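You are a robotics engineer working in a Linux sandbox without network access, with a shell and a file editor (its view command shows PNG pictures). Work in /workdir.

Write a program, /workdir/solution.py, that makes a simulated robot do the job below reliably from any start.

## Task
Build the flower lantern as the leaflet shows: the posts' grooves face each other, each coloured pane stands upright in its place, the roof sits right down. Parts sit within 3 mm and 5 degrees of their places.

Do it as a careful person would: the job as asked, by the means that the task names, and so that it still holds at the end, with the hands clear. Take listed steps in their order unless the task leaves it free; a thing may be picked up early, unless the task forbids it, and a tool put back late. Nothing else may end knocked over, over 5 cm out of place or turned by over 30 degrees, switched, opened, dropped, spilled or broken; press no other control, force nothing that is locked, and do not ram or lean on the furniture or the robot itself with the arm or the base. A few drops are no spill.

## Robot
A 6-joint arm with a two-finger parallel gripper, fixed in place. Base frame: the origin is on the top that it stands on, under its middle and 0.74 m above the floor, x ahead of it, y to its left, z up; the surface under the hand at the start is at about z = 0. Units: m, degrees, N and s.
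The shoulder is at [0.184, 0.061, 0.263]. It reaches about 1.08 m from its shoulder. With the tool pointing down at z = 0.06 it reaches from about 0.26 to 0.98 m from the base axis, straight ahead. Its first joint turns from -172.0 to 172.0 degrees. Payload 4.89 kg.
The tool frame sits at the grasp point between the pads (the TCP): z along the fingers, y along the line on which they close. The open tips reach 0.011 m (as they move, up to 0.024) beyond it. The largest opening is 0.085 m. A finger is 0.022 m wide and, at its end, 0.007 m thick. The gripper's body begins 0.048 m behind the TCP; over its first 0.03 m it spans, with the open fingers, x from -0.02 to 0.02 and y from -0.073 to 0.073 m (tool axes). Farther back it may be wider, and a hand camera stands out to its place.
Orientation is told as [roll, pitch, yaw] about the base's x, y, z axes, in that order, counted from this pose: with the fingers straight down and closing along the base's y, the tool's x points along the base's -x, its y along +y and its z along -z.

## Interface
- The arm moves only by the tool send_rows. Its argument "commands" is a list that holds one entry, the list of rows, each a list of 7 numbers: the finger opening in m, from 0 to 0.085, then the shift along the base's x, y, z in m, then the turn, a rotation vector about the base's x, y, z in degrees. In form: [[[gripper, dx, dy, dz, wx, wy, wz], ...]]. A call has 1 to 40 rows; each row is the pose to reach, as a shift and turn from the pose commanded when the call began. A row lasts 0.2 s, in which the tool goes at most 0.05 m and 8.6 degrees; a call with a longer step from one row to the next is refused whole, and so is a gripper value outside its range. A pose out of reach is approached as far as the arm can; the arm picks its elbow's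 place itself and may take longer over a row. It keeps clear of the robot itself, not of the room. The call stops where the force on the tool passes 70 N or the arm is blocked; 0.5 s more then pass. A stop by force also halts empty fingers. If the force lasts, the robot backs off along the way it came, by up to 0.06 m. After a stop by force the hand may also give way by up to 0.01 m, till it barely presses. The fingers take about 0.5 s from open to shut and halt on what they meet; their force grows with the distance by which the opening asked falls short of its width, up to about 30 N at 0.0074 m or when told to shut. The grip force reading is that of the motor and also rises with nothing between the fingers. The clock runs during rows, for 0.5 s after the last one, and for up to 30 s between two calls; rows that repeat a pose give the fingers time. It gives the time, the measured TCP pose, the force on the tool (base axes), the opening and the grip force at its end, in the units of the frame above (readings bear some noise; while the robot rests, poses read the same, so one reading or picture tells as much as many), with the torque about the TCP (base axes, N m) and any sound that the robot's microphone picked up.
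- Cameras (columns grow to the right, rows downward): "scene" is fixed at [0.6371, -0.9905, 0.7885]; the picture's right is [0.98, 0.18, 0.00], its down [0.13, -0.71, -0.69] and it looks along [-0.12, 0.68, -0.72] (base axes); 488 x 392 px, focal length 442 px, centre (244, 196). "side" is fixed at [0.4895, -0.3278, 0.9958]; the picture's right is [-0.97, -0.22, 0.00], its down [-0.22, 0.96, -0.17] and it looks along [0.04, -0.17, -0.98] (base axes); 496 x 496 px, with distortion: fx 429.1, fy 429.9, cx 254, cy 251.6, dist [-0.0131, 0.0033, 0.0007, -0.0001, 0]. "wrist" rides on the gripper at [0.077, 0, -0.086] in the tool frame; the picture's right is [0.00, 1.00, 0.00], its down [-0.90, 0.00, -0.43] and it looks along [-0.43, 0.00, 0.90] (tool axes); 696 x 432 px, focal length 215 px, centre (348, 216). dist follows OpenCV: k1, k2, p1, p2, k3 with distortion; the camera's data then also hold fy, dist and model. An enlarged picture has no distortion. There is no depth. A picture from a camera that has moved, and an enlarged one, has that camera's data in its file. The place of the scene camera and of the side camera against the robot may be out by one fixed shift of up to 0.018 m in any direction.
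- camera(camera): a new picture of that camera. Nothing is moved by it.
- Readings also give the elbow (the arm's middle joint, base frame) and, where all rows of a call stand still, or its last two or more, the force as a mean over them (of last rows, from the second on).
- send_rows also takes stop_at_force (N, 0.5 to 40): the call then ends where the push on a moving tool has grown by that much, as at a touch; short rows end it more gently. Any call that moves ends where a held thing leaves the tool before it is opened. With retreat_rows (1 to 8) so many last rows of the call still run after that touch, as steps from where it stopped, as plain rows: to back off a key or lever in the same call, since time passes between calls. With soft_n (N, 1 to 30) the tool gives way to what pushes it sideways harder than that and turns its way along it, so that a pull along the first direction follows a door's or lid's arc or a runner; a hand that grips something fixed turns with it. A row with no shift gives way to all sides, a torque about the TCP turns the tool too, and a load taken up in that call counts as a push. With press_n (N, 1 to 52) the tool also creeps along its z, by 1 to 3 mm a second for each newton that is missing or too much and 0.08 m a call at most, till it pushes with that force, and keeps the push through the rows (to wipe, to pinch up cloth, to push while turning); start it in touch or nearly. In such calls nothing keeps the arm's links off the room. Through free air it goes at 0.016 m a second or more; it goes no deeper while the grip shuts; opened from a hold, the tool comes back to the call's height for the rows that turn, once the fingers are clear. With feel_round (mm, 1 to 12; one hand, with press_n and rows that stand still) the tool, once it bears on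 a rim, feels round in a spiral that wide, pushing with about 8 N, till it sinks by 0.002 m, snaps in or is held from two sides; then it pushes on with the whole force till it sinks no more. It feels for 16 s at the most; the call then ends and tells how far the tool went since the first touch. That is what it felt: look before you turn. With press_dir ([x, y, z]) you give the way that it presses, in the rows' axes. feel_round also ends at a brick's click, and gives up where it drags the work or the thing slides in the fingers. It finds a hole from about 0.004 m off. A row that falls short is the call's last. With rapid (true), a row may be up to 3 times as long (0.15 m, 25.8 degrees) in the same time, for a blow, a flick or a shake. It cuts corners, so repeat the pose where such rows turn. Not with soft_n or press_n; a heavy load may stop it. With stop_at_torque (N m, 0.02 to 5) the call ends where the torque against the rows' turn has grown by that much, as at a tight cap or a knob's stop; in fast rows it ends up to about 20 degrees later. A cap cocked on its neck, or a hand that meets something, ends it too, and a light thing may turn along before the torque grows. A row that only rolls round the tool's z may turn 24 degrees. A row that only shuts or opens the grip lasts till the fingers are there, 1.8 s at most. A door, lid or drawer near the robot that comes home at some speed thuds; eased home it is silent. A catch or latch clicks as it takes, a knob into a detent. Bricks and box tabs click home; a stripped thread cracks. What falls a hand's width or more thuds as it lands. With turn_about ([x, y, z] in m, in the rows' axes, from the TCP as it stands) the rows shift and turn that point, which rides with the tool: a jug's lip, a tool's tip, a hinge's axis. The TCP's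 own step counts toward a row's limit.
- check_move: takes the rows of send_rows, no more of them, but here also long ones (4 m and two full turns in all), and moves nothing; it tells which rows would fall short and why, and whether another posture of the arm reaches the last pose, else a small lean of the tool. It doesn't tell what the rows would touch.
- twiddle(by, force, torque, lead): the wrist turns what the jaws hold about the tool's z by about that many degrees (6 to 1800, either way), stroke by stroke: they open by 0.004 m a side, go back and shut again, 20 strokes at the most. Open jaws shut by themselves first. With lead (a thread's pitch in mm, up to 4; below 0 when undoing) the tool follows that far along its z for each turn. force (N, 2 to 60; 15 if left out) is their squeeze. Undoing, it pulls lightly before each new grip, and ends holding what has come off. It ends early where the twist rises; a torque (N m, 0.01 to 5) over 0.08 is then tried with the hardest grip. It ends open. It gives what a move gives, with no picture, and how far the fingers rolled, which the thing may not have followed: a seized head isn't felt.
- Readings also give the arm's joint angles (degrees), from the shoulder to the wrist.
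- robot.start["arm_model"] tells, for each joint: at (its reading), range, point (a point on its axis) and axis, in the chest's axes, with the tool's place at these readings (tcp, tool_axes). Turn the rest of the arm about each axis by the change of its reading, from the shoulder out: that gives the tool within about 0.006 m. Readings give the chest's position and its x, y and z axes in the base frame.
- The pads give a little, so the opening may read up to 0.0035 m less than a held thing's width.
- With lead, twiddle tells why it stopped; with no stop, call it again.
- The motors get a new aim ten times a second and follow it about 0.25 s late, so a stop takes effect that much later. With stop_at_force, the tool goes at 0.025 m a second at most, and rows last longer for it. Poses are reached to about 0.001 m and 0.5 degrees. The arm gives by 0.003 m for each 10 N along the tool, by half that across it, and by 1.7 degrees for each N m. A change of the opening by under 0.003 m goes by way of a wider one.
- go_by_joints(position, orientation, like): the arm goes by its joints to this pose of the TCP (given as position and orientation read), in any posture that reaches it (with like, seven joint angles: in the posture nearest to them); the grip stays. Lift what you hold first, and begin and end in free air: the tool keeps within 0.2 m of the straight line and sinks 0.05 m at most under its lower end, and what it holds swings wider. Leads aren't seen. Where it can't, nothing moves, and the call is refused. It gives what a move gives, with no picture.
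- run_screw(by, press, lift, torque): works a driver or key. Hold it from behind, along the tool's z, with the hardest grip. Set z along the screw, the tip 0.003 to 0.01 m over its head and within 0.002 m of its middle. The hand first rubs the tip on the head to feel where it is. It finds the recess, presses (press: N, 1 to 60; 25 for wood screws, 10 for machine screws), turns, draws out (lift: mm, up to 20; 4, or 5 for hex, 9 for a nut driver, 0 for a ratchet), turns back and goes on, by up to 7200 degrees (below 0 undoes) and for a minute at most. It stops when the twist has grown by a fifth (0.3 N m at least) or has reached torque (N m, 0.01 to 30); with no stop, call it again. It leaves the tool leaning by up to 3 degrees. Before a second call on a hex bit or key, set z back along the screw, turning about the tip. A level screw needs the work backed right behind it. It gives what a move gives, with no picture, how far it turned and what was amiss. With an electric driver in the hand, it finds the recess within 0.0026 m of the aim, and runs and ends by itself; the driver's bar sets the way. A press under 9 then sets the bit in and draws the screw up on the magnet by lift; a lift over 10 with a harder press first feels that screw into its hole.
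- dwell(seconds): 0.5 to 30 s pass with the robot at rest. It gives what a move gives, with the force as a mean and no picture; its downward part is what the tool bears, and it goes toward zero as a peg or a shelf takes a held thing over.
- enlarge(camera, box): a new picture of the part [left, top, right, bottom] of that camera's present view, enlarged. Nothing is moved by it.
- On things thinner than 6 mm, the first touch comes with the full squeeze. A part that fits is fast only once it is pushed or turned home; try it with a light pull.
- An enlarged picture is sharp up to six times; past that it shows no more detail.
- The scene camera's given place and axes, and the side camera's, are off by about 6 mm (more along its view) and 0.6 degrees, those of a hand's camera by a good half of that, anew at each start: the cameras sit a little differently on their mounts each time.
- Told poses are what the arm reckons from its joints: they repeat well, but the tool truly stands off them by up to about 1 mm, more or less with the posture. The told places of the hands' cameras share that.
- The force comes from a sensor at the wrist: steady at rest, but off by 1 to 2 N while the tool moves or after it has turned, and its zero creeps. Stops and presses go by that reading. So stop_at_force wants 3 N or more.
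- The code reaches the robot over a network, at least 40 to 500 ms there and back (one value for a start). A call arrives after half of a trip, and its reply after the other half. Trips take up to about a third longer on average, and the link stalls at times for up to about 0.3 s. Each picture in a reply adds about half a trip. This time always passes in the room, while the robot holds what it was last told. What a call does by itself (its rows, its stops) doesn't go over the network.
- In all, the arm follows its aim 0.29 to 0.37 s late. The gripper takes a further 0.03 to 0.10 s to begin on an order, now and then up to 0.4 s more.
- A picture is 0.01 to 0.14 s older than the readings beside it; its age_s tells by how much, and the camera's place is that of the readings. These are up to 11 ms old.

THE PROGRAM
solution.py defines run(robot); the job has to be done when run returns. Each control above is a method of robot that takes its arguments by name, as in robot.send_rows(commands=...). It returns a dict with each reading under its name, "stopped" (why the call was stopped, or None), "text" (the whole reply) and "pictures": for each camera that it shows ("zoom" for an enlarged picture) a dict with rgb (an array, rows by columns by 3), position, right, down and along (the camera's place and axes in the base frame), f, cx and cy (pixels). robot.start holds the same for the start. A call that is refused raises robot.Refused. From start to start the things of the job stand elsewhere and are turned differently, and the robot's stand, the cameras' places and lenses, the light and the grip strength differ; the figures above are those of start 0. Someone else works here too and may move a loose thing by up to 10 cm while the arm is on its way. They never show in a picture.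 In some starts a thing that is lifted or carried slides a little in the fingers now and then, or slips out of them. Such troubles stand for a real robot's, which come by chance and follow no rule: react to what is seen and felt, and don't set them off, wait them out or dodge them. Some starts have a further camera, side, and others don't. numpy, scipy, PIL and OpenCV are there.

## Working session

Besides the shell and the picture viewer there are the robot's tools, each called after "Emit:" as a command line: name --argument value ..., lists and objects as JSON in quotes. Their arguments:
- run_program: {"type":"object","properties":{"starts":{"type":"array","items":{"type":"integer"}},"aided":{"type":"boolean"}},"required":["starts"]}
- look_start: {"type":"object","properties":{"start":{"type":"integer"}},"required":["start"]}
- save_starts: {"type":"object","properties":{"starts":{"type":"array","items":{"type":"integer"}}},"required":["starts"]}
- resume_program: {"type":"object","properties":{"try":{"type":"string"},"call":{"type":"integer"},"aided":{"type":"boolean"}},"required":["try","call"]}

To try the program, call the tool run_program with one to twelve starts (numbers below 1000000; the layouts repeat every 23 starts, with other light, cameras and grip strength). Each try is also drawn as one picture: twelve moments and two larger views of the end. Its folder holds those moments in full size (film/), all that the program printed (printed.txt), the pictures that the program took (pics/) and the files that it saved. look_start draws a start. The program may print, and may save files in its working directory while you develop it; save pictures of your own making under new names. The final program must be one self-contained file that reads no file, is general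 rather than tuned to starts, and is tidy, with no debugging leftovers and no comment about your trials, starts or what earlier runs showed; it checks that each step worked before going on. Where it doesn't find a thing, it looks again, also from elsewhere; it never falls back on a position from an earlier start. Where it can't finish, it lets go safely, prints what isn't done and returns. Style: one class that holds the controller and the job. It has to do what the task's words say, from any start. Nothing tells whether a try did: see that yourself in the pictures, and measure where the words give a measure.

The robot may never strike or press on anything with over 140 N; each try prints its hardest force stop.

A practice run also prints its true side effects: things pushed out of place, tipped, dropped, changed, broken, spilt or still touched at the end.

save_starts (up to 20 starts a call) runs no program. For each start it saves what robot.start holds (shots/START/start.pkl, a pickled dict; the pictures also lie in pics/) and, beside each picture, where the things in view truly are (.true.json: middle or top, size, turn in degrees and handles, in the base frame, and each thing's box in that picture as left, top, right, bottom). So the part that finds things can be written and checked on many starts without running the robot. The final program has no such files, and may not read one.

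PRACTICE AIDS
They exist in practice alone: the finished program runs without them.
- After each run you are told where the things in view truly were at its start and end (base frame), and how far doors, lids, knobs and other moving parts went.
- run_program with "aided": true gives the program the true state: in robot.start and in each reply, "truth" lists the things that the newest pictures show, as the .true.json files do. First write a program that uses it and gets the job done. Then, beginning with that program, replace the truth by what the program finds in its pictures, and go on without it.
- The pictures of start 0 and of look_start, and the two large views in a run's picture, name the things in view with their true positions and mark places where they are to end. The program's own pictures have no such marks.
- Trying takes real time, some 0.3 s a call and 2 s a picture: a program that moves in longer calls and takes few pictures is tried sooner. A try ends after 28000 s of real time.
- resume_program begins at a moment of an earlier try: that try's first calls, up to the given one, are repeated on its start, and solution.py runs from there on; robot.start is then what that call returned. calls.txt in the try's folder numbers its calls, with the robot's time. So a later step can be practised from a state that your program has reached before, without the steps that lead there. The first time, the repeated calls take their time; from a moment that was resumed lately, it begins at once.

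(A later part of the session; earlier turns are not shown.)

```bash
cd /workdir && cat src/60_job.py
```

```text
# ---------------------------------------------------------------- the job

SLIDING = doubt(1.5, 1.5, 0.1, 0, 0, 0.7)
SEARCH_PATTERN = MM * np.array([(0, 0, 0), (1.2, 0, 0), (-1.2, 0, 0), (0, 1.2, 0), (0, -1.2, 0), (2.2, 0, 0), (-2.2, 0, 0)])


class LanternBuilder:
    """A step that goes wrong raises RuntimeError and is tried again; LookupError ends the job."""

    def __init__(self, robot):
        self.robot = robot
        self.held = self.grip = self.grip_index = self.mount = self.base = None
        self.things, self.parts = [], []
        self.room = [self.add(name, np.eye(4), colour, shape) for name, colour, shape in (
            ("board", "mat", BOARD), ("stand, rack and rail", "wood", FITTINGS), ("leaflet", "cream", LEAFLET),
            ("table", None, TABLE), ("wall", None, WALL))]
        self.board, self.fittings, self.leaflet, self.table = self.room[:4]
        self.opening = WIDEST
        self.read(robot.start)
        self.aim = self.tool

    # ------------------------------------------------------------ moving

    def read(self, reply):
        axes = Rotation.from_euler("xyz", reply["orientation"], degrees=True).as_matrix()
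        self.tool, self.width = pose_of(reply["position"], axes) @ DOWN, reply["gripper_width"]
        if self.held:
            self.held.pose = self.tool @ inverse(self.grip)

    def send(self, poses, **options):
        """Moves through the poses; tells whether the last was reached."""
        for first in range(0, len(poses), 30):
            batch = poses[first:first + 30]
            rows = np.c_[np.full(len(batch), self.opening), batch[:, :3, 3] - self.aim[:3, 3],
                         turn_between(self.aim, batch)]
            width = self.width
            reply = self.robot.send_rows(commands=[rows.tolist()], **options)
            self.read(reply)
            halted = reply["stopped"] or "out of reach" in reply["text"]
            self.aim = self.tool if halted else batch[-1]
            if self.held and ("left the tool" in reply["text"] or self.width < 0.4 * width):
                self.held.lost, self.held = True, None
                raise RuntimeError("it slipped out of the fingers")
            if halted:
                return False
        return True

    def set_fingers(self, opening):
        self.opening = float(np.clip(opening, 0, WIDEST))
        self.send(np.array([self.aim] * 3))

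    def feel(self, goal, force=8.0, step=0.004):
        """Moves slowly to the goal; tells whether it got there without meeting anything."""
        return self.send(route(self.aim, goal, step, 2), stop_at_force=force)

    def obstacles(self, *ignored):
        return boxes_of(without(self.present(), self.held, *ignored))

    def room_at(self, tools):
        """The least distance from the hand, the arm and what is held to anything else."""
        obstacles, hand = self.obstacles(), hand_shape(self.width, max(self.opening - self.width, 0) / 2)
        room = np.minimum(shape_gaps(tools, hand, obstacles).min(1), arm_gaps(tools, obstacles))
        for sag in (0, 0.02) if self.held else ():
            room = np.minimum(room, shape_gaps(shift(z=-sag) @ tools @ inverse(self.grip), self.held.shape, obstacles).min(1))
        return room

    def travel(self, goal):
        """Goes straight up, across at the least height that clears everything, and straight down."""
        lowest = (max if any(thing.lost for thing in self.things) else min)(self.aim[2, 3], goal[2, 3])
        for height in lowest + np.arange(0, 0.4, 0.01):
            start, end = (within_reach(shift(z=max(height - pose[2, 3], 0)) @ pose) for pose in (self.aim, goal))
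            if self.room_at(np.r_[[start], route(start, end, 0.015)]).min() > 0.02:
                corners = [self.aim, start, end, goal]
                legs = [route(a, b) for a, b in zip(corners, corners[1:]) if not np.allclose(a, b, atol=1e-4)]
                if not self.send(np.concatenate(legs + [[goal]])):
                    raise RuntimeError("the arm was stopped on its way")
                return
        raise RuntimeError("there is no clear way")

    def rise(self, height):
        self.send(route(self.aim, within_reach(shift(z=max(height - self.aim[2, 3], 0)) @ self.aim)))

    # ------------------------------------------------------------ seeing

    def lantern(self):
        """The base and the fitted parts, which go wherever it goes."""
        fitted = [part for part in self.parts if part.fitted]
        for part in fitted:
            part.pose, part.lost = self.base.pose @ part.place, self.base.lost
        return [self.base, *fitted]

    def present(self):
        """The things whose places are known."""
        self.lantern()
        return [thing for thing in self.things if not thing.lost]

    def whole(self, thing):
        return self.lantern() if thing is self.base else [thing]

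    def hand_view(self, picture):
        return view_of(picture, self.mount, [Record(pose=self.tool, shape=hand_shape(self.width))])

    def snap(self, points, margin=0.015):
        """A picture from the hand's camera, enlarged to just show the points."""
        local = carried(inverse(self.tool @ HAND_CAMERA @ self.mount.pose), points)
        wide = self.robot.start["pictures"]["wrist"]
        size = np.array(np.shape(wide["rgb"])[1::-1])
        pixels = np.concatenate([(local[:, :2] + side) / np.maximum(local[:, 2:], 0.03) for side in (margin, -margin)])
        pixels = np.clip(pixels * wide["f"] + [wide["cx"], wide["cy"]], 0, size)
        half = size / 2 * max((np.ptp(pixels, axis=0) / size).max(), 1 / 6)
        middle = np.clip((pixels.min(0) + pixels.max(0)) / 2, half, size - half)
        box = np.rint(np.r_[middle - half, middle + half]).astype(int).tolist()
        return self.hand_view(self.robot.enlarge(camera="wrist", box=box)["pictures"]["zoom"])

    def face(self, middle, lean=(0, 0), distance=0.26, yaw=None):
        """Brings the camera to look at a point, from as many degrees toward the board's x and y as the arm can."""
        wanted = np.cross(Z, self.board.pose[:3, :2] @ lean)
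        outward = unit(np.cross(middle - SHOULDER, Z))
        heading = arm_at(pose_of(middle) @ DOWN).heading
        yaw = stance_of(self.aim)[6] if yaw is None else yaw + stance_of(self.board.pose @ DOWN)[6]
        share, out, swing, back = np.array(list(itertools.product(
            (1, 0.6, 0.3), (0, 8, 16, 24, 32), (0, -30, 30, -60, 60, -90, 90), (0, 0.04, 0.08, 0.14)))).T
        yaws = np.clip((yaw + swing - heading + 180) % 360 - 180, -135, 135) + heading
        tools = tool_at(np.c_[np.tile(middle, (len(out), 1)), np.outer(share, wanted) + np.outer(out, outward), yaws])
        sight = unit(Z + (0.2 if self.held else -0.12) * X)  # past the fingers and what they hold
        tools = tools @ pose_of(-HAND_CAMERA[:3, 3] - np.outer(distance + back, sight))
        cost = 4 * (1 - share) + out / 10 + np.abs(swing) / 50 + back / 0.05
        cost[~arm_at(tools).able | (self.room_at(tools) < 0.03) | (tools[:, 2, 3] < 0.17)] = np.inf
        if np.isinf(cost.min()):
            raise RuntimeError("there is no place to look from")
        self.travel(tools[cost.argmin()])

    def look(self, points, *where):
        self.face((points.min(0) + points.max(0)) / 2, *where)
        view = self.snap(points)
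        if self.held:
            view.screens.append(Record(pose=self.held.pose, shape=self.held.shape))
        return view

    def survey(self, middle, reach, distance, leans):
        """Pictures of a patch of the table from several sides."""
        corners = middle * [1, 1, 0] + block((-1.4, 1.4), (-1, 1), (0,)) * reach @ self.board.pose[:3, :3].T
        if not self.held:
            self.opening = WIDEST
        return [self.look(corners, lean, distance, 90) for lean in leans]

    def measure(self, thing, views, spread):
        """Fits a resting thing to the views; gives how well its edges and colour then match."""
        group = self.whole(thing)
        others = group[1:] + without(self.present(), self.held, *group)
        support = fit(views, group, [freedom(group, spread)], [thing, *others])
        thing.pose = levelled(thing.pose)
        return support * min(colour_share(views, thing, others) / 0.55, 1)

    def best_pose(self, thing, poses, views, spread):
        results = []
        for thing.pose in poses:
            results.append((self.measure(thing, views, spread), thing.pose))
        score, thing.pose = max(results, key=lambda result: result[0])
        return score

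    def recognise(self, thing, views):
        """Fits a thing that is about where it is thought to be, and tells which way round it is."""
        tilt = 0.2 if thing is self.base else 3
        self.measure(thing, views, doubt(4, 4, tilt, tilt, tilt, 12 if thing.kind == "post" else 3))
        ways = thing.pose[None]
        if thing is not self.base:
            middle = pose_of(thing.shape.middles[0])
            ways = thing.pose @ middle @ turn(np.outer((0, 180), X)) @ inverse(middle)
            if abs(thing.pose[2, 2]) > 0.9:
                ways = ways[ways[:, 2, 2] > 0]
            elif thing.kind == "pane":
                ways = ways[[int(leaf_height(views, thing, without(self.present(), thing)) > 0)]]
        if thing.kind == "post":
            ways = np.concatenate(ways[:, None] @ turns_of(4))
        thing.sure = self.best_pose(thing, ways, views, doubt(0.5, 0.5, 1, 0.3, 0.3, 3)) > 0.4
        thing.lost = not thing.sure
        if thing.kind == "candle":
            thing.pose = most_like(thing.pose @ turns_of(360), self.board.pose)
        if thing.kind == "pane":
            sunk = -shape_gaps(thing.pose[None], thing.shape, boxes_of([self.board, self.table])).min()
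            thing.pose = shift(z=sunk * (abs(sunk) < 0.0018)) @ thing.pose
        return thing.sure

    def inspect(self, thing):
        points = corners_of(*self.whole(thing))
        return self.recognise(thing, [self.look(points, lean) for lean in ((-22, -10), (22, -10), (0, 20))])

    def guesses(self, thing, views, middle, seed=0):
        """Poses at which the views seem to show the thing, best first."""
        others, found = without(self.present(), thing), []
        twins = [other for other in others if other.kind == thing.kind]
        solids = boxes_of([self.board, self.table, self.leaflet, *twins])
        for thing.pose in likely_poses(views, thing, others, solids, middle, seed) + thing.haunts:
            score = self.measure(thing, views, doubt(2, 2, 2, 3, 3, 6))
            if score > 0.25 and shape_gaps(thing.pose[None], thing.shape, solids).min() > -0.009:
                found.append((score, thing.pose))
        return [pose for _, pose in sorted(found, key=lambda guess: -guess[0])]

    def find(self, thing):
        """Makes sure of a thing's pose: looks where it should be, round there, then over the board and beside it."""
        if not thing.lost and (thing.sure or self.inspect(thing)):
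            return
        places = [thing.pose[:3, 3].copy(), *carried(self.board.pose, np.array(
            [(0, -0.05, 0), (-0.27, -0.1, 0), (0, -0.3, 0), (0.27, -0.1, 0), (-0.3, 0.15, 0), (0, 0.08, 0)]))]
        for seed, middle in enumerate(places):
            views = self.survey(middle, 0.17, 0.42, ((-18, -12), (18, -12), (18, 12), (-18, 12)))
            for pose in self.guesses(thing, views, middle, seed)[:2]:
                thing.pose, thing.lost = pose, False
                if self.inspect(thing):
                    return
        raise LookupError(f"the {thing.name} is nowhere to be seen")

    def find_base(self, like):
        """Of the base's four equal sides, that one counts as its back which is most like the given pose's."""
        self.find(self.base)
        self.base.pose = most_like(self.base.pose @ self.base.same, like)

    # ------------------------------------------------------------ taking stock

    def add(self, name, pose, colour, shape=None, kind=None):
        thing = Record(name=name, pose=pose, colour=colour, kind=kind, lost=False, sure=False, fitted=False,
                       haunts=[], tries=0, **KINDS.get(kind, dict(shape=shape)))
        self.things.append(thing)
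        return thing

    def locate_board(self):
        """Finds the board in the first pictures, or else by looking round, and confirms it from above."""
        views = [view_of(picture, mount_for(picture)) for picture in self.robot.start["pictures"].values()]
        self.rise(0.4)
        for heading in (0, -45, 45, -90, 90):
            score, pose = find_board(views)
            for thing in self.room:
                thing.pose = pose
            self.leaflet.pose = pose @ LEAFLET_PLACE
            if score > 0.8:
                self.face((pose @ shift(0, -0.06, 0))[:3, 3], (0, -5), 0.52, 90)
            else:
                self.send(route(self.aim, turn(heading * Z) @ shift(0.55, 0, 0.45) @ DOWN))
            picture = self.robot.camera(camera="wrist")["pictures"]["wrist"]
            self.mount = mount_for(picture)
            views = [self.hand_view(picture)]
            freedoms = [freedom(self.room, doubt(12, 12, 0.1, 0.1, 0.1, 2)),
                        freedom([self.mount], doubt(1, 1, 4, 0.4, 0.4, 0.1))]
            if fit(views, [self.board, self.fittings], freedoms, self.room, 200) > 0.42:
                return views
            scene = self.robot.camera(camera="scene")["pictures"]["scene"]
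            views.append(view_of(scene, mount_for(scene)))
        raise LookupError("the work board is nowhere to be seen")

    def calibrate(self, views, *parts):
        """Fits the camera's seat on the hand together with the board and the given parts."""
        freedoms = [freedom([self.mount], doubt(3, 3, 3, 0.4, 0.4, 0.4))]
        for group in self.room, *([part] for part in parts):
            freedoms.append(freedom(group, doubt(3, 3, 0.5, 0.05, 0.05, 0.5)))
        fit(views, [self.board, self.fittings, *parts], freedoms, self.present())

    def take_stock(self):
        """Finds the board and every part, calibrates the hand's camera, and lists the parts in the leaflet's order."""
        views = self.locate_board()
        middle = (self.board.pose @ shift(0, -0.06, 0))[:3, 3]
        overview = self.survey(middle, 0.23, 0.5, ((-16, -12), (16, -12), (0, 12)))
        self.calibrate(views + overview)
        posts = [self.add("post", self.board.pose @ socket, "wood", kind="post") for socket in STAND_SOCKETS]
        shares = {colour: [colour_share(overview, Record(pose=self.board.pose @ slot, shape=PANE, colour=colour), self.things)
                           for slot in RACK_SLOTS] for colour in PANE_PLACES}
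        order = max(itertools.permutations(PANE_PLACES), key=lambda row: sum(shares[c][k] for k, c in enumerate(row)))
        panes = [self.add(f"{colour} pane", self.board.pose @ RACK_SLOTS[order.index(colour)], colour, kind="pane")
                 for colour in PANE_PLACES]
        for kind, colour in (("base", "wood"), ("roof", "wood"), ("candle", "cream")):
< truncated lines 272-310 >
...          hand = hand_shape(width, 0.003)
                moved = pose_of(out * way_out(tools[live]) + up * Z) @ tools[live]
                spare = np.where(np.arange(len(hand.halves)) < 4, 0, 0.002)
                fits = ((shape_gaps(moved, hand, boxes_of(ground)) > 2 * spare - 0.001).all(1)
                        & (arm_gaps(moved, self.obstacles(part)) > 0.01)
                        & (shape_gaps(moved, hand, itself)[:, 4:] > 0.001).all(1))
                room[live] = np.minimum(room[live], np.where(fits, (shape_gaps(moved, hand, others) - spare).min(1), -1))
        return np.where(room > 0, cost + 3 * (1 - room / 0.01) ** 2, np.inf), room

    def plan(self, part, goals):
        """The easiest grip that takes the part to one of the goals, or None; a held part keeps its grip."""
        first, room = self.effort(part, part.pose, np.arange(len(part.grips.costs)))
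        first, best = first + part.grips.costs, None
        if self.held:
            first = np.where(np.arange(len(first)) == self.grip_index, 0, np.inf)
        for goal, same in itertools.product(goals, part.same):
            target = goal.anchor.pose @ goal.place @ same
            extra = goal.cost + norm(turn_between(part.pose, target)) / 300
            chosen = np.nonzero(first + extra < (best.cost if best else np.inf))[0]
            if len(chosen):
                second, room_there = self.effort(part, target, chosen)
                k = np.argmin(first[chosen] + second)
                index, cost = chosen[k], first[chosen[k]] + second[k] + extra
                if cost < (best.cost if best else np.inf):
                    best = Record(anchor=goal.anchor, place=goal.place @ same, entry=goal.entry, cost=cost, index=index,
                                  grip=part.grips.poses[index], width=part.grips.widths[index], rooms=(room[index], room_there[k]),
                                  tipped=min(norm(part.pose[2, :3] - target[2, :3]), 1))
        return best

    def seats_for(self, part):
        """The part's place; a pane that is held by its edges is let go higher up and slides home."""
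        return [Record(anchor=self.base, place=shift(z=height) @ part.place, entry=part.entry - height, cost=100 * height)
                for height in ((0, 0.03, 0.045, 0.06, 0.075, 0.09) if part.kind == "pane" else (0,))]

    def rests_for(self, part):
        """Free places to set a part down for a better grip: upright, or else lying side on to the robot."""
        places = [(slot, 0.02) for slot in RACK_SLOTS if part.kind == "pane"]
        for spot, rest, yaw in itertools.product(FREE_SPOTS, part.rests, turns_of(8)):
            if part.kind != "pane" or rest[2, 2] < 0.5:
                places.append((pose_of(spot) @ yaw @ shift(z=-carried(rest, part.shape.points)[:, 2].min()) @ rest, 0))
        goals = []
        for place, entry in places:
            pose = self.board.pose @ place
            lying = 12 + 4 * abs(pose[:3, 2] @ unit(pose[:3, 3])) if place[2, 2] < 0.5 else 0
            if shape_gaps(shift(z=entry + 0.01)[None] @ pose, part.shape, self.obstacles(part)).min() > 0.008:
                goals.append(Record(anchor=self.board, place=place, entry=entry, cost=lying + 4 * norm((pose - part.pose)[:2, 3])))
        return sorted(goals, key=lambda goal: goal.cost)

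    def plan_from(self, part, pose):
        """The plan for the part if it lay at this pose: to its place, or else to a rest."""
        pose, part.pose = part.pose, pose
        plan = self.plan(part, self.seats_for(part)) or self.plan(part, self.rests_for(part))
        part.pose = pose
        return plan

    def plan_drag(self, part):
        """The pose in which the shut fingertips bear on the part, and the shortest shift after which a grip fits."""
        halves, others = part.shape.halves[0], self.obstacles(part, self.board, self.table)
        spots = np.unique(block(*[(-0.75, 0, 0.75)] * 3) * (halves - halves.min()), axis=0) @ part.pose[:3, :3].T
        stances = np.array([[*spot, *lean, yaw] for spot in spots for yaw in range(0, 360, 15)
                            for lean in block((-15, 0, 15), (-15, 0, 15), (0,))])
        top = carried(part.pose, part.shape.middles)[0] + halves.min() * Z
        tools = pose_of(top) @ tool_at(stances) @ shift(z=-finger_reach(0))
        arm, snug = arm_at(tools), min(shape_gaps(part.pose[None], part.shape, others).min(), 0) - 0.004
        for length, way in itertools.product((0.03, 0.06, 0.09, 0.12, 0.16), (self.board.pose @ turns_of(24))[:, :3, 0]):
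            path = pose_of(np.linspace(0, length, 6)[:, None] * way)
            blocked = shape_gaps(path @ part.pose, part.shape, others).min() < snug
            if blocked or not all(self.plan_from(part, step @ part.pose) for step in path[-2:]):
                continue
            room = np.min([shape_gaps(step @ tools, hand_shape(0), others).min(1) for step in path], axis=0)
            cost = (norm(stances[:, 3:6], axis=1) / 30 + (arm.twist / 160) ** 4 - 100 * np.minimum(room, 0.01)
                    + 40 * norm(np.cross(stances[:, :3], way), axis=1) - 20 * stances[:, :3] @ way)
            cost[(room < 0.003) | ~arm.able | ~arm_at(path[-1] @ tools).able | (np.abs(arm.twist) > 155)] = np.inf
            if np.isfinite(cost.min()):
                return tools[cost.argmin()], path[-1]
        raise LookupError(f"there is no way to move the {part.name}")

    # ------------------------------------------------------------ handling parts

    def drag(self, part):
        """Draws a part that no grip fits out into the open."""
        tool, move = self.plan_drag(part)
        self.opening, part.sure = 0.0, False
        self.travel(within_reach(shift(z=0.06) @ tool))
        if self.feel(shift(z=0.006) @ tool, 5):
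            self.feel(shift(z=-0.006) @ tool, 3, 0.0015)
        self.send(route(self.aim, move @ self.aim, 0.006), press_n=5, press_dir=[0, 0, -1], stop_at_force=14)
        part.pose = pose_of((self.tool - tool)[:3, 3]) @ part.pose
        self.feel(within_reach(shift(z=0.04) @ self.aim), 20)

    def still_there(self, part, views):
        views.append(self.snap(corners_of(part)))
        pose = part.pose
        score = self.measure(part, views[-1:], doubt(1.5, 1.5, 1.5, 1, 1, 1))
        part.pose = pose
        if score < 0.35:
            raise RuntimeError("it is no longer where it was")
        self.measure(part, views, doubt(1, 1, 0.5, 0.1, 0.1, 0.7))

    def pick(self, part, plan):
        def tool(out):
            return pose_of(out * way_out(part.pose @ plan.grip)) @ part.pose @ plan.grip

        self.opening = min(plan.width + 0.006 + 1.6 * plan.rooms[0], WIDEST)
        views, part.sure = [], False
        self.travel(within_reach(shift(z=0.06) @ tool(0.045)))
        self.still_there(part, views)
        if not self.feel(within_reach(tool(0.04)), step=0.005):
            raise RuntimeError("the hand met something")
        self.still_there(part, views)
        if self.feel(tool(0.006)):
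            self.feel(pose_of((tool(0) - self.tool)[:3, 3]) @ self.aim, 5, 0.002)
        if norm((tool(0) - self.tool)[:3, 3]) > 0.003:
            raise RuntimeError("the hand met something")
        self.set_fingers(0)
        if not -0.004 < self.width - plan.width < 0.003 or self.width < 0.001:
            raise RuntimeError("the fingers missed it")
        part.haunts = [part.pose, plan.anchor.pose @ plan.place]
        self.held, self.grip, self.grip_index = part, plan.grip, plan.index
        if not self.feel(within_reach(shift(z=0.025) @ self.aim), 15):
            self.held = None
            raise RuntimeError("it is caught on something")

    def check_hold(self, plan):
        """Measures in the same pictures how far the held part has slid in the fingers, and where the base is.

        Tells whether the part's goal is still where it was thought to be."""
        part, lantern = self.held, self.lantern()
        points = corners_of(part)
        foot = points[points[:, 2] < points[:, 2].min() + 0.003]
        nearest = foot[norm(foot - (self.tool @ HAND_CAMERA)[:3, 3], axis=1).argmin()]
        views, support = [self.snap(np.r_[points, foot - 0.02 * Z], 0.01), self.snap(nearest[None], 0.025)], 1
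        if plan.anchor is self.base:
            views.append(self.snap(corners_of(*lantern), 0.02))
            support = fit(views, lantern, [freedom(lantern, SLIDING)], self.present())
        closing = unit(self.tool[:3, 1] * [1, 1, 0])
        pivot = pose_of(self.tool[:3, 3], np.c_[np.cross(closing, Z), closing, Z])
        spread = doubt(0.6 + 3 * plan.tipped, 0.5, 1.5, 0.2, 0.2 + 2 * plan.tipped, 1.5 if part.kind == "roof" else 0.4)
        shape, trials = HELD_PANE if plan.width < 0.005 else part.shape, []
        for slide in np.arange(0, 0.034, 0.003):
            trial = Record(pose=shift(z=-slide) @ self.tool @ inverse(plan.grip), shape=shape)
            score = fit(views, [trial], [freedom([trial], spread, pivot)], [trial, *without(self.present(), part)], 12)
            trials.append((score - slide, trial.pose))
        _, part.pose = max(trials, key=lambda result: result[0])
        self.grip = inverse(part.pose) @ self.tool
        return support > 0.42

    def put(self, part, plan):
        """Lowers the held part into its place, searching a little to the sides if it stands on the rim."""
        down = -plan.place[2, :3]
        foot = down[None] * (part.shape.points @ down).max()

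        def above(height):
            return within_reach(shift(z=plan.entry + height) @ plan.anchor.pose @ plan.place @ self.grip)

        def miss(aside=(0, 0, 0)):
            return (carried(plan.anchor.pose @ plan.place, foot + aside) - carried(part.pose, foot))[0]

        def lower(height, aside=(0, 0, 0), force=5, step=0.004):
            return miss()[2] + height > 0 or self.feel(pose_of(miss(aside) + height * Z) @ self.aim, force, step)

        self.travel(above(0.04))
        if not self.check_hold(plan):
            self.base.sure = False
            self.find_base(self.base.pose)
            self.travel(above(0.04))
            self.check_hold(plan)
        for aside in SEARCH_PATTERN:
            self.feel(pose_of(miss(aside) - miss()) @ above(0.02))
            lower(plan.entry + 0.011, aside)
            self.check_hold(plan)
            for height, step in ((plan.entry + 0.003, 0.004), (plan.entry - 0.006, 0.0015), (0.003, 0.004), (-0.004, 0.0015)):
                if not lower(height, aside * (height > 0.003), 5, step):
                    break
            if abs(miss()[2]) > 0.002:
                self.check_hold(plan)
            if 0.002 < -miss()[2] < plan.entry - 0.007:
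                lower(-0.003, force=12, step=0.003)
            if -miss()[2] < np.clip(plan.entry / 2, 0.002, 0.015):
                return self.let_go(plan.width + 0.006 + 1.2 * plan.rooms[1])
            self.feel(above(0.03), 25)
        raise RuntimeError("it does not go into its place")

    def let_go(self, opening):
        self.held = None
        self.set_fingers(opening)
        self.feel(within_reach(pose_of(0.04 * way_out(self.aim)) @ self.aim), 15)

    def seat_of(self, part):
        return most_like(self.base.pose @ part.place @ part.same, part.pose)

    def in_place(self, part):
        seat = self.seat_of(part)
        twist = turn_between(seat, part.pose)[:2 if part.kind == "candle" else 3]
        return norm((part.pose - seat)[:3, 3]) < 0.0026 and norm(twist) < 4

    def sits_right(self, part, views):
        seat = self.seat_of(part)
        spread = doubt(0.2, 1.5, 2, 2, 0.5, 2) if part.kind == "pane" else doubt(1.5, 1.5, 2, 2, 2, 2)
        score = self.best_pose(part, [seat, shift(z=(part.pose - seat)[2, 3]) @ seat], views, spread)
        return score > 0.3 and self.in_place(part)

    def has_stayed(self, part, views):
        """Whether a part that was fitted earlier is still there; one that is all but hidden counts as there."""
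        things, trial = self.present(), Record(pose=part.pose, shape=part.shape)
        if sum(len(outline(view, part, things)[0]) for view in views) < 50:
            return True
        return fit(views, [trial], [freedom([trial], doubt(0.8, 0.8, 1, 1, 1, 1))], [trial, *without(things, part)]) > 0.35

    def check_lantern(self, newest):
        """Looks whether the parts are in their places, and once more from other sides if any seems not to be."""
        parts = [newest] + [part for part in self.parts if part.fitted and newest.kind != "roof"]
        for leans in (((-12, -12), (12, 5)), ((15, -20), (-15, 15), (0, 0))):
            if parts:
                views = [self.look(corners_of(self.base, *parts), lean) for lean in leans]
                fit(views, self.lantern(), [freedom(self.lantern(), SLIDING)], self.present())
                for part in parts:
                    part.fitted = self.sits_right(part, views) if part is newest else self.has_stayed(part, views)
                parts = [part for part in parts if not part.fitted]

    def work_on(self, part):
        """One go at a part: it is put in its place, or else set down where it is easier to take."""
        if not self.held:
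            self.find(part)
            part.fitted = self.in_place(part)
            if part.fitted:
                return
        plan = self.plan(part, self.rests_for(part)) if self.held else self.plan_from(part, part.pose)
        if not plan:
            return self.withdraw() if self.held else self.drag(part)
        if not self.held:
            self.pick(part, plan)
        self.put(part, plan)
        if plan.anchor is self.base:
            self.check_lantern(part)

    def withdraw(self):
        """Sets down anything that is still held, and lifts the hand clear."""
        with contextlib.suppress(RuntimeError):
            if self.held:
                self.feel(shift(z=-corners_of(self.held)[:, 2].min()) @ self.aim, 4)
                self.let_go(self.width + 0.015)
        self.rise(0.4)

    def build(self):
        try:
            self.take_stock()
            while part := next((part for part in self.parts if not part.fitted), None):
                part.tries += 1
                if part.tries > 12:
                    raise LookupError(f"the {part.name} could not be fitted")
                try:
                    self.work_on(part)
                except (RuntimeError, self.robot.Refused) as trouble:
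                    print(f"{part.name}: {trouble}")
                    if not self.held:
                        self.let_go(max(self.opening, self.width + 0.008))
            print("The lantern is built.")
        except (LookupError, RuntimeError, self.robot.Refused) as trouble:
            left = ", ".join(part.name for part in self.parts if not part.fitted) or "all parts"
            print(f"Not done, because {trouble}. Still to be fitted: {left}.")
        self.withdraw()


def run(robot):
    LanternBuilder(robot).build()
```

```bash
cd /workdir && sed -n 266,315p src/60_job.py; cat src/10_geom.py src/20_shapes.py
```

```text
        shares = {colour: [colour_share(overview, Record(pose=self.board.pose @ slot, shape=PANE, colour=colour), self.things)
                           for slot in RACK_SLOTS] for colour in PANE_PLACES}
        order = max(itertools.permutations(PANE_PLACES), key=lambda row: sum(shares[c][k] for k, c in enumerate(row)))
        panes = [self.add(f"{colour} pane", self.board.pose @ RACK_SLOTS[order.index(colour)], colour, kind="pane")
                 for colour in PANE_PLACES]
        for kind, colour in (("base", "wood"), ("roof", "wood"), ("candle", "cream")):
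            part = self.add(kind, pose_of(middle), colour, kind=kind)
            guesses = self.guesses(part, overview, middle)
            part.pose, part.lost = (guesses + [pose_of(middle)])[0], not guesses
        self.base, roof, candle = self.things[-3:]
        if self.base.lost:
            self.find(self.base)
        groups = [(panes, ((-20, 0), 0.3, 0), ((-20, -25), 0.3, 45)),
                  ([self.base], ((0, -20), 0.24, 90), ((20, 10), 0.24, 0), ((-20, 10), 0.24, -90)),
                  (posts, ((15, 15), 0.26, -45), ((-15, -15), 0.26, 0))]
        close = [[self.look(corners_of(*parts), *where) for where in places] for parts, *places in groups]
        self.calibrate(overview + sum(close, []), self.base)
        for (parts, *_), pictures in zip(groups, close):
            for part in parts:
                self.recognise(part, pictures)
        self.find_base(self.board.pose)
        for part in self.things:
            if part.lost:
                self.find(part)
        posts = min(itertools.permutations(posts), key=lambda row: sum(
            norm(turn_between(post.pose, self.base.pose @ place)) for post, place in zip(row, POST_PLACES)))
        self.parts = [candle, *posts, *panes, roof]
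        for part, place in zip(self.parts, [CANDLE_PLACE, *POST_PLACES, *PANE_PLACES.values(), ROOF_PLACE]):
            part.place = place

    # ------------------------------------------------------------ choosing grips

    def effort(self, part, pose, chosen):
        """How awkward the chosen grips are with the part at this pose, and the room that the fingers have."""
        tools, widths = pose @ part.grips.poses[chosen], part.grips.widths[chosen]
        arm, lean = arm_at(tools), np.degrees(np.arccos(np.clip(-tools[:, 2, 2], -1, 1)))
        cost = (lean / 35) ** 2 + lean / 50 + (arm.twist / 150) ** 2 + 30 * np.maximum(arm.span - 0.79, 0)
        able = arm.able & (lean < 93) & (np.abs(arm.twist) < 160) & (np.abs(tools[:, 2, 1]) < 0.96)
        room = np.where(able, 0.01, -1.0)
        ground = [self.board, self.table]
        others, itself = self.obstacles(part, *ground), boxes_of([Record(pose=pose, shape=part.shape)])
        for width, (out, up) in itertools.product(set(widths), ((0, 0), (0.02, 0), (0.04, 0), (0.04, 0.035), (0.04, 0.08))):
            live = np.nonzero((room > 0) & (widths == width))[0]
            if len(live):
                hand = hand_shape(width, 0.003)
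                moved = pose_of(out * way_out(tools[live]) + up * Z) @ tools[live]
                spare = np.where(np.arange(len(hand.halves)) < 4, 0, 0.002)
                fits = ((shape_gaps(moved, hand, boxes_of(ground)) > 2 * spare - 0.001).all(1)
                        & (arm_gaps(moved, self.obstacles(part)) > 0.01)
                        & (shape_gaps(moved, hand, itself)[:, 4:] > 0.001).all(1))
"""Builds the flower lantern: candle, four posts, four panes and the roof, in the leaflet's order.

Every thing has a small solid model whose edges are fitted to the hand camera's pictures. Grips are
chosen by testing a model of the hand against those solids. Poses are 4 x 4 matrices in the robot's
base frame; lengths are in metres, except in the drawings of the shapes, which are in millimetres.
"""
import contextlib
import itertools
from types import SimpleNamespace as Record

import cv2
import numpy as np
from scipy.spatial import ConvexHull
from scipy.spatial.transform import Rotation

MM = 0.001
X, Y, Z = np.eye(3)
inverse, norm = np.linalg.inv, np.linalg.norm


# ---------------------------------------------------------------- poses

def pose_of(position=(0, 0, 0), rotation=np.eye(3)):
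    position, rotation = np.asarray(position, float), np.asarray(rotation, float)
    pose = np.zeros(np.broadcast_shapes(position.shape[:-1], rotation.shape[:-2]) + (4, 4))
    pose[..., :3, :3], pose[..., :3, 3], pose[..., 3, 3] = rotation, position, 1
    return pose


def shift(x=0.0, y=0.0, z=0.0):
    return pose_of((x, y, z))


def turn(vector):
    """The turn about a vector by as many degrees as it is long."""
    return pose_of(rotation=Rotation.from_rotvec(vector, degrees=True).as_matrix())


def turn_between(first, second):
    return Rotation.from_matrix(second[..., :3, :3] @ first[:3, :3].T).as_rotvec(degrees=True)


def carried(pose, points):
    return points @ np.swapaxes(pose[..., :3, :3], -1, -2) + pose[..., None, :3, 3]


def unit(vectors):
    return vectors / np.maximum(norm(vectors, axis=-1, keepdims=True), 1e-12)


def levelled(pose):
    """The pose, set straight if one of its axes is all but vertical, as when a thing rests on something flat."""
    axis = pose[:3, np.abs(pose[2, :3]).argmax()]
    tilt = np.degrees(np.cross(axis, Z)) * np.sign(axis[2])
    return pose_of(pose[:3, 3], (turn(tilt) @ pose)[:3, :3]) if norm(tilt) < 1 else pose


def turns_of(count):
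    return turn(np.arange(count)[:, None] * 360 / count * Z)


def most_like(poses, model):
    return poses[norm(turn_between(model, poses), axis=1).argmin()]


def doubt(x, y, z, roll, pitch, yaw):
    """Standard deviations of a pose, from millimetres and degrees."""
    return np.r_[np.multiply((x, y, z), MM), np.radians((roll, pitch, yaw))]


DOWN = turn(180 * Y)


# ---------------------------------------------------------------- shapes

def block(xs, ys, zs):
    return np.array(list(itertools.product(xs, ys, zs)), float)


def tower(*levels):
    """Corners of a square solid, from (half width, height) pairs."""
    return np.vstack([block((-half, half), (-half, half), (z,)) for half, z in levels])


def drum(*levels, sides=32):
    """Corners of a round solid, from (radius, height) pairs."""
    angles = np.arange(sides) * 2 * np.pi / sides
    return np.vstack([np.c_[r * np.cos(angles), r * np.sin(angles), np.full(sides, z)] for r, z in levels])


def loop(corners, normal=Z):
    """A closed line on a face."""
    return [(a, b, normal) for a, b in zip(corners, np.roll(corners, 1, axis=0))]


def shape_of(solids, marks=(), plain=(), boxes=None, fewest=0, inset=4):
    """A model from convex solids, lines drawn on them and further solids whose edges hardly show.

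    Each edge is sampled at no less than the fewest points. The thing's colour is read at the inset from
    the first solid's edges. For collisions each solid counts as its bounding box, unless boxes are given."""
    lines, walls = [], []
    for index, corners in enumerate([*solids, *plain]):
        hull = ConvexHull(corners)
        walls.append(np.unique(hull.equations.round(5), axis=0) * [1, 1, 1, MM])
        if index >= len(solids):
            continue
        for face, others in enumerate(hull.neighbors):
            for other in others[others > face]:
                left, right = hull.equations[[face, other], :3]
                if left @ right < 0.9999:
                    a, b = corners[np.intersect1d(hull.simplices[face], hull.simplices[other])]
                    lines.append((a, b, left, right, len(corners) < 24, index == 0))
    lines += [(np.array(a, float), np.array(b, float), up, up, True, False) for a, b, up in marks]
    rows = []
    for a, b, left, right, sharp, main in lines:
        length = norm(b - a)
        count = max(round(np.sqrt(3 * length) if sharp and main or length > 20 else length / 3 + 0.3), fewest)
        rows += [[*(a + (b - a) * (k + 0.5) / count), *unit(b - a), *left, *right, sharp, main]
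                 for k in range(count)]
    rows = np.array(rows).reshape(-1, 14)
    main = rows[:, 13] > 0
    inward = [*solids, *plain][0].mean(0) - rows[main, :3]
    bounds = np.array([[s.min(0), s.max(0)] for s in boxes or [*solids, *plain]]) * MM
    return Record(points=rows[:, :3] * MM, along=rows[:, 3:6], left=rows[:, 6:9], right=rows[:, 9:12],
                  sharp=rows[:, 12] > 0, main=main, skin=(rows[main, :3] + np.clip(inward, -inset, inset)) * MM,
                  lines=np.array([line[:2] for line in lines]) * MM, walls=walls,
                  solids=[s * MM for s in [*solids, *plain]],
                  middles=bounds.mean(1), halves=(bounds[:, 1] - bounds[:, 0]) / 2)


def corners_of(*things):
    return np.vstack([carried(thing.pose, thing.shape.points) for thing in things])


def without(things, *some):
    return [thing for thing in things if not any(thing is other for other in some)]


def post_shape():
    """Grooves lie in the +x and +y faces; both ends are chamfered."""
    marks = []
    for face, lip in ((X, 1.8 * Y), (Y, 1.8 * X)):
        marks += [(8 * face + side - 65.5 * Z, 8 * face + side + 65.5 * Z, face) for side in (lip, -lip)]
        marks += [(3 * face - lip + 67.5 * end, 3 * face + lip + 67.5 * end, end) for end in (Z, -Z)]
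    return shape_of([tower((6, -67.5), (8, -65.5), (8, 65.5), (6, 67.5))], marks)


def roof_shape():
    """A plate with a low pyramid and a knob on top, and four sockets underneath."""
    marks = loop(tower((52, 0))[[0, 1, 3, 2]])
    for middle in tower((43, -15)):
        marks += loop(middle + tower((8.7, 0))[[0, 1, 3, 2]], -Z)
    steps = [tower((half, -15), (half, z)) for half, z in ((61, 0), (52, 8), (38, 16), (25, 23), (12.4, 44))]
    knob = drum((12.4, 27), (12.4, 40), (11.2, 42.8), (8.4, 44))
    return shape_of([steps[0], knob], marks, [tower((52, 0), (12, 24))], steps)


def finger_reach(opening):
    """How far the fingertips stand beyond the TCP; they swing forward as they shut."""
    return np.sqrt(0.05715 ** 2 - (opening / 2 - 0.005) ** 2) - 0.0325


def hand_shape(opening, slack=0.0):
    """Boxes round the hand, in the tool frame; the first four are the pads and their backs.

    With slack, they also cover each finger's opening by that much more."""
    h, t, s = opening / 2 / MM, finger_reach(opening) / MM, slack / MM
    boxes = []
    for half, inner, outer, back, front in ((11, h, h + 7.5, t - 38, t), (8, h + 7, h + 14, t - 45, t - 7),
                                            (14, h, h + 33, t - 62, t - 42)):
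        boxes += [((-half, inner, back), (half, outer + s, front)), ((-half, -outer - s, back), (half, -inner, front))]
    wide = 64 + 0.29 * (h + s)
    boxes += [((-20, -wide, -75 - 0.55 * h), (20, wide, -46)), ((-24, -44, -108), (24, 44, -72)),
              ((-40, -40, -190), (40, 40, -103)), ((-57, -18, -125), (-30, 18, -85)),
              ((38, -16, -132), (75, 16, -103)), ((64, -17, -122), (101, 17, -84))]
    low, high = np.array(boxes).transpose(1, 0, 2) * MM
    walls = [np.c_[np.r_[np.eye(3), -np.eye(3)], np.r_[-b, a] - MM] for a, b in zip(low[:8], high[:8])]
    return Record(middles=(low + high) / 2, halves=(high - low) / 2, walls=walls)


# The board's frame: x from the posts' stand to the panes' rack, y toward the rail and the leaflet.
BOARD = shape_of([block((-299, 299), (-149, 149), (0, 9))])
FITTINGS = shape_of([block((155, 255), (-120, 85), (9, 31.5)), block((-259, -151), (-111.5, -3.5), (9, 31.5)),
                     block((-299, 299), (140, 148), (9, 32))])
TABLE = shape_of([block((-2000, 2000), (-2000, 2000), (-500, 0))])
WALL = shape_of([block((-2000, 2000), (380, 900), (0, 2000))])
LEAFLET = shape_of([block((-270, 300), (0, 335), (-200, 0))])
LEAFLET_PLACE = shift(0, 0.17, 0) @ turn(54 * X)
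BASE = shape_of([tower((60.9, -24), (60.9, -1.4))], loop(drum((19.9, 5))) + loop(drum((23, 5))),
                [tower((66, -34), (66, -22)), tower((60, -2), (60, 0))],
                [tower((half, -34), (half, z)) for half, z in ((66, -22), (61, 0), (23, 5))])
CANDLE = shape_of([drum((17.6, -15), (18.5, -14.6), (19, -13.7), (19, 13), (18.4, 14.3), (17.1, 14.8)),
                   drum((1.5, 15), (4.3, 20.5), (0.9, 32), sides=12)])
POST = post_shape()
PANE = shape_of([block((-39, 39), (-1.5, 1.5), (-54.5, 54.5))], inset=9)
HELD_PANE = shape_of([PANE.solids[0] / MM], fewest=18)  # seen edge on, its short edges tell the most
ROOF = roof_shape()

STAND_SOCKETS = [shift(x, y, 0.0795) for x in (-0.175, -0.235) for y in (-0.09, -0.025)]
RACK_SLOTS = [shift(0.205, y, 0.0665) for y in (-0.1, -0.045, 0.01, 0.065)]
FREE_SPOTS = [(0.06, 0.07, 0.009), (-0.02, 0.075, 0.009), (0.11, -0.1, 0.009), (-0.1, -0.23, 0), (0.06, -0.23, 0)]

# The leaflet's design, in the frame of the base's top.
CANDLE_PLACE = shift(z=0.015)
POST_PLACES = [turn(angle * Z) @ shift(-0.043, -0.043, 0.0515) for angle in (90, 180, 0, -90)]
PANE_PLACES = {colour: turn(angle * Z) @ shift(0, 0.043, 0.0545)
               for colour, angle in (("green", 0), ("blue", 90), ("yellow", -90), ("pink", 180))}
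ROOF_PLACE = shift(z=0.1253)

# Ranges of hue and saturation, and the least brightness, once the table is made grey.
COLOURS = dict(wood=(20, 37, 0.28, 0.85, 0.12), mat=(130, 170, 0.13, 0.5, 0.1), cream=(28, 70, 0.05, 0.29, 0.48),
               yellow=(39, 66, 0.3, 0.8, 0.25), blue=(190, 240, 0.08, 0.5, 0.25),
               pink=(322, 364, 0.12, 0.5, 0.3), green=(70, 112, 0.15, 0.5, 0.2))
```

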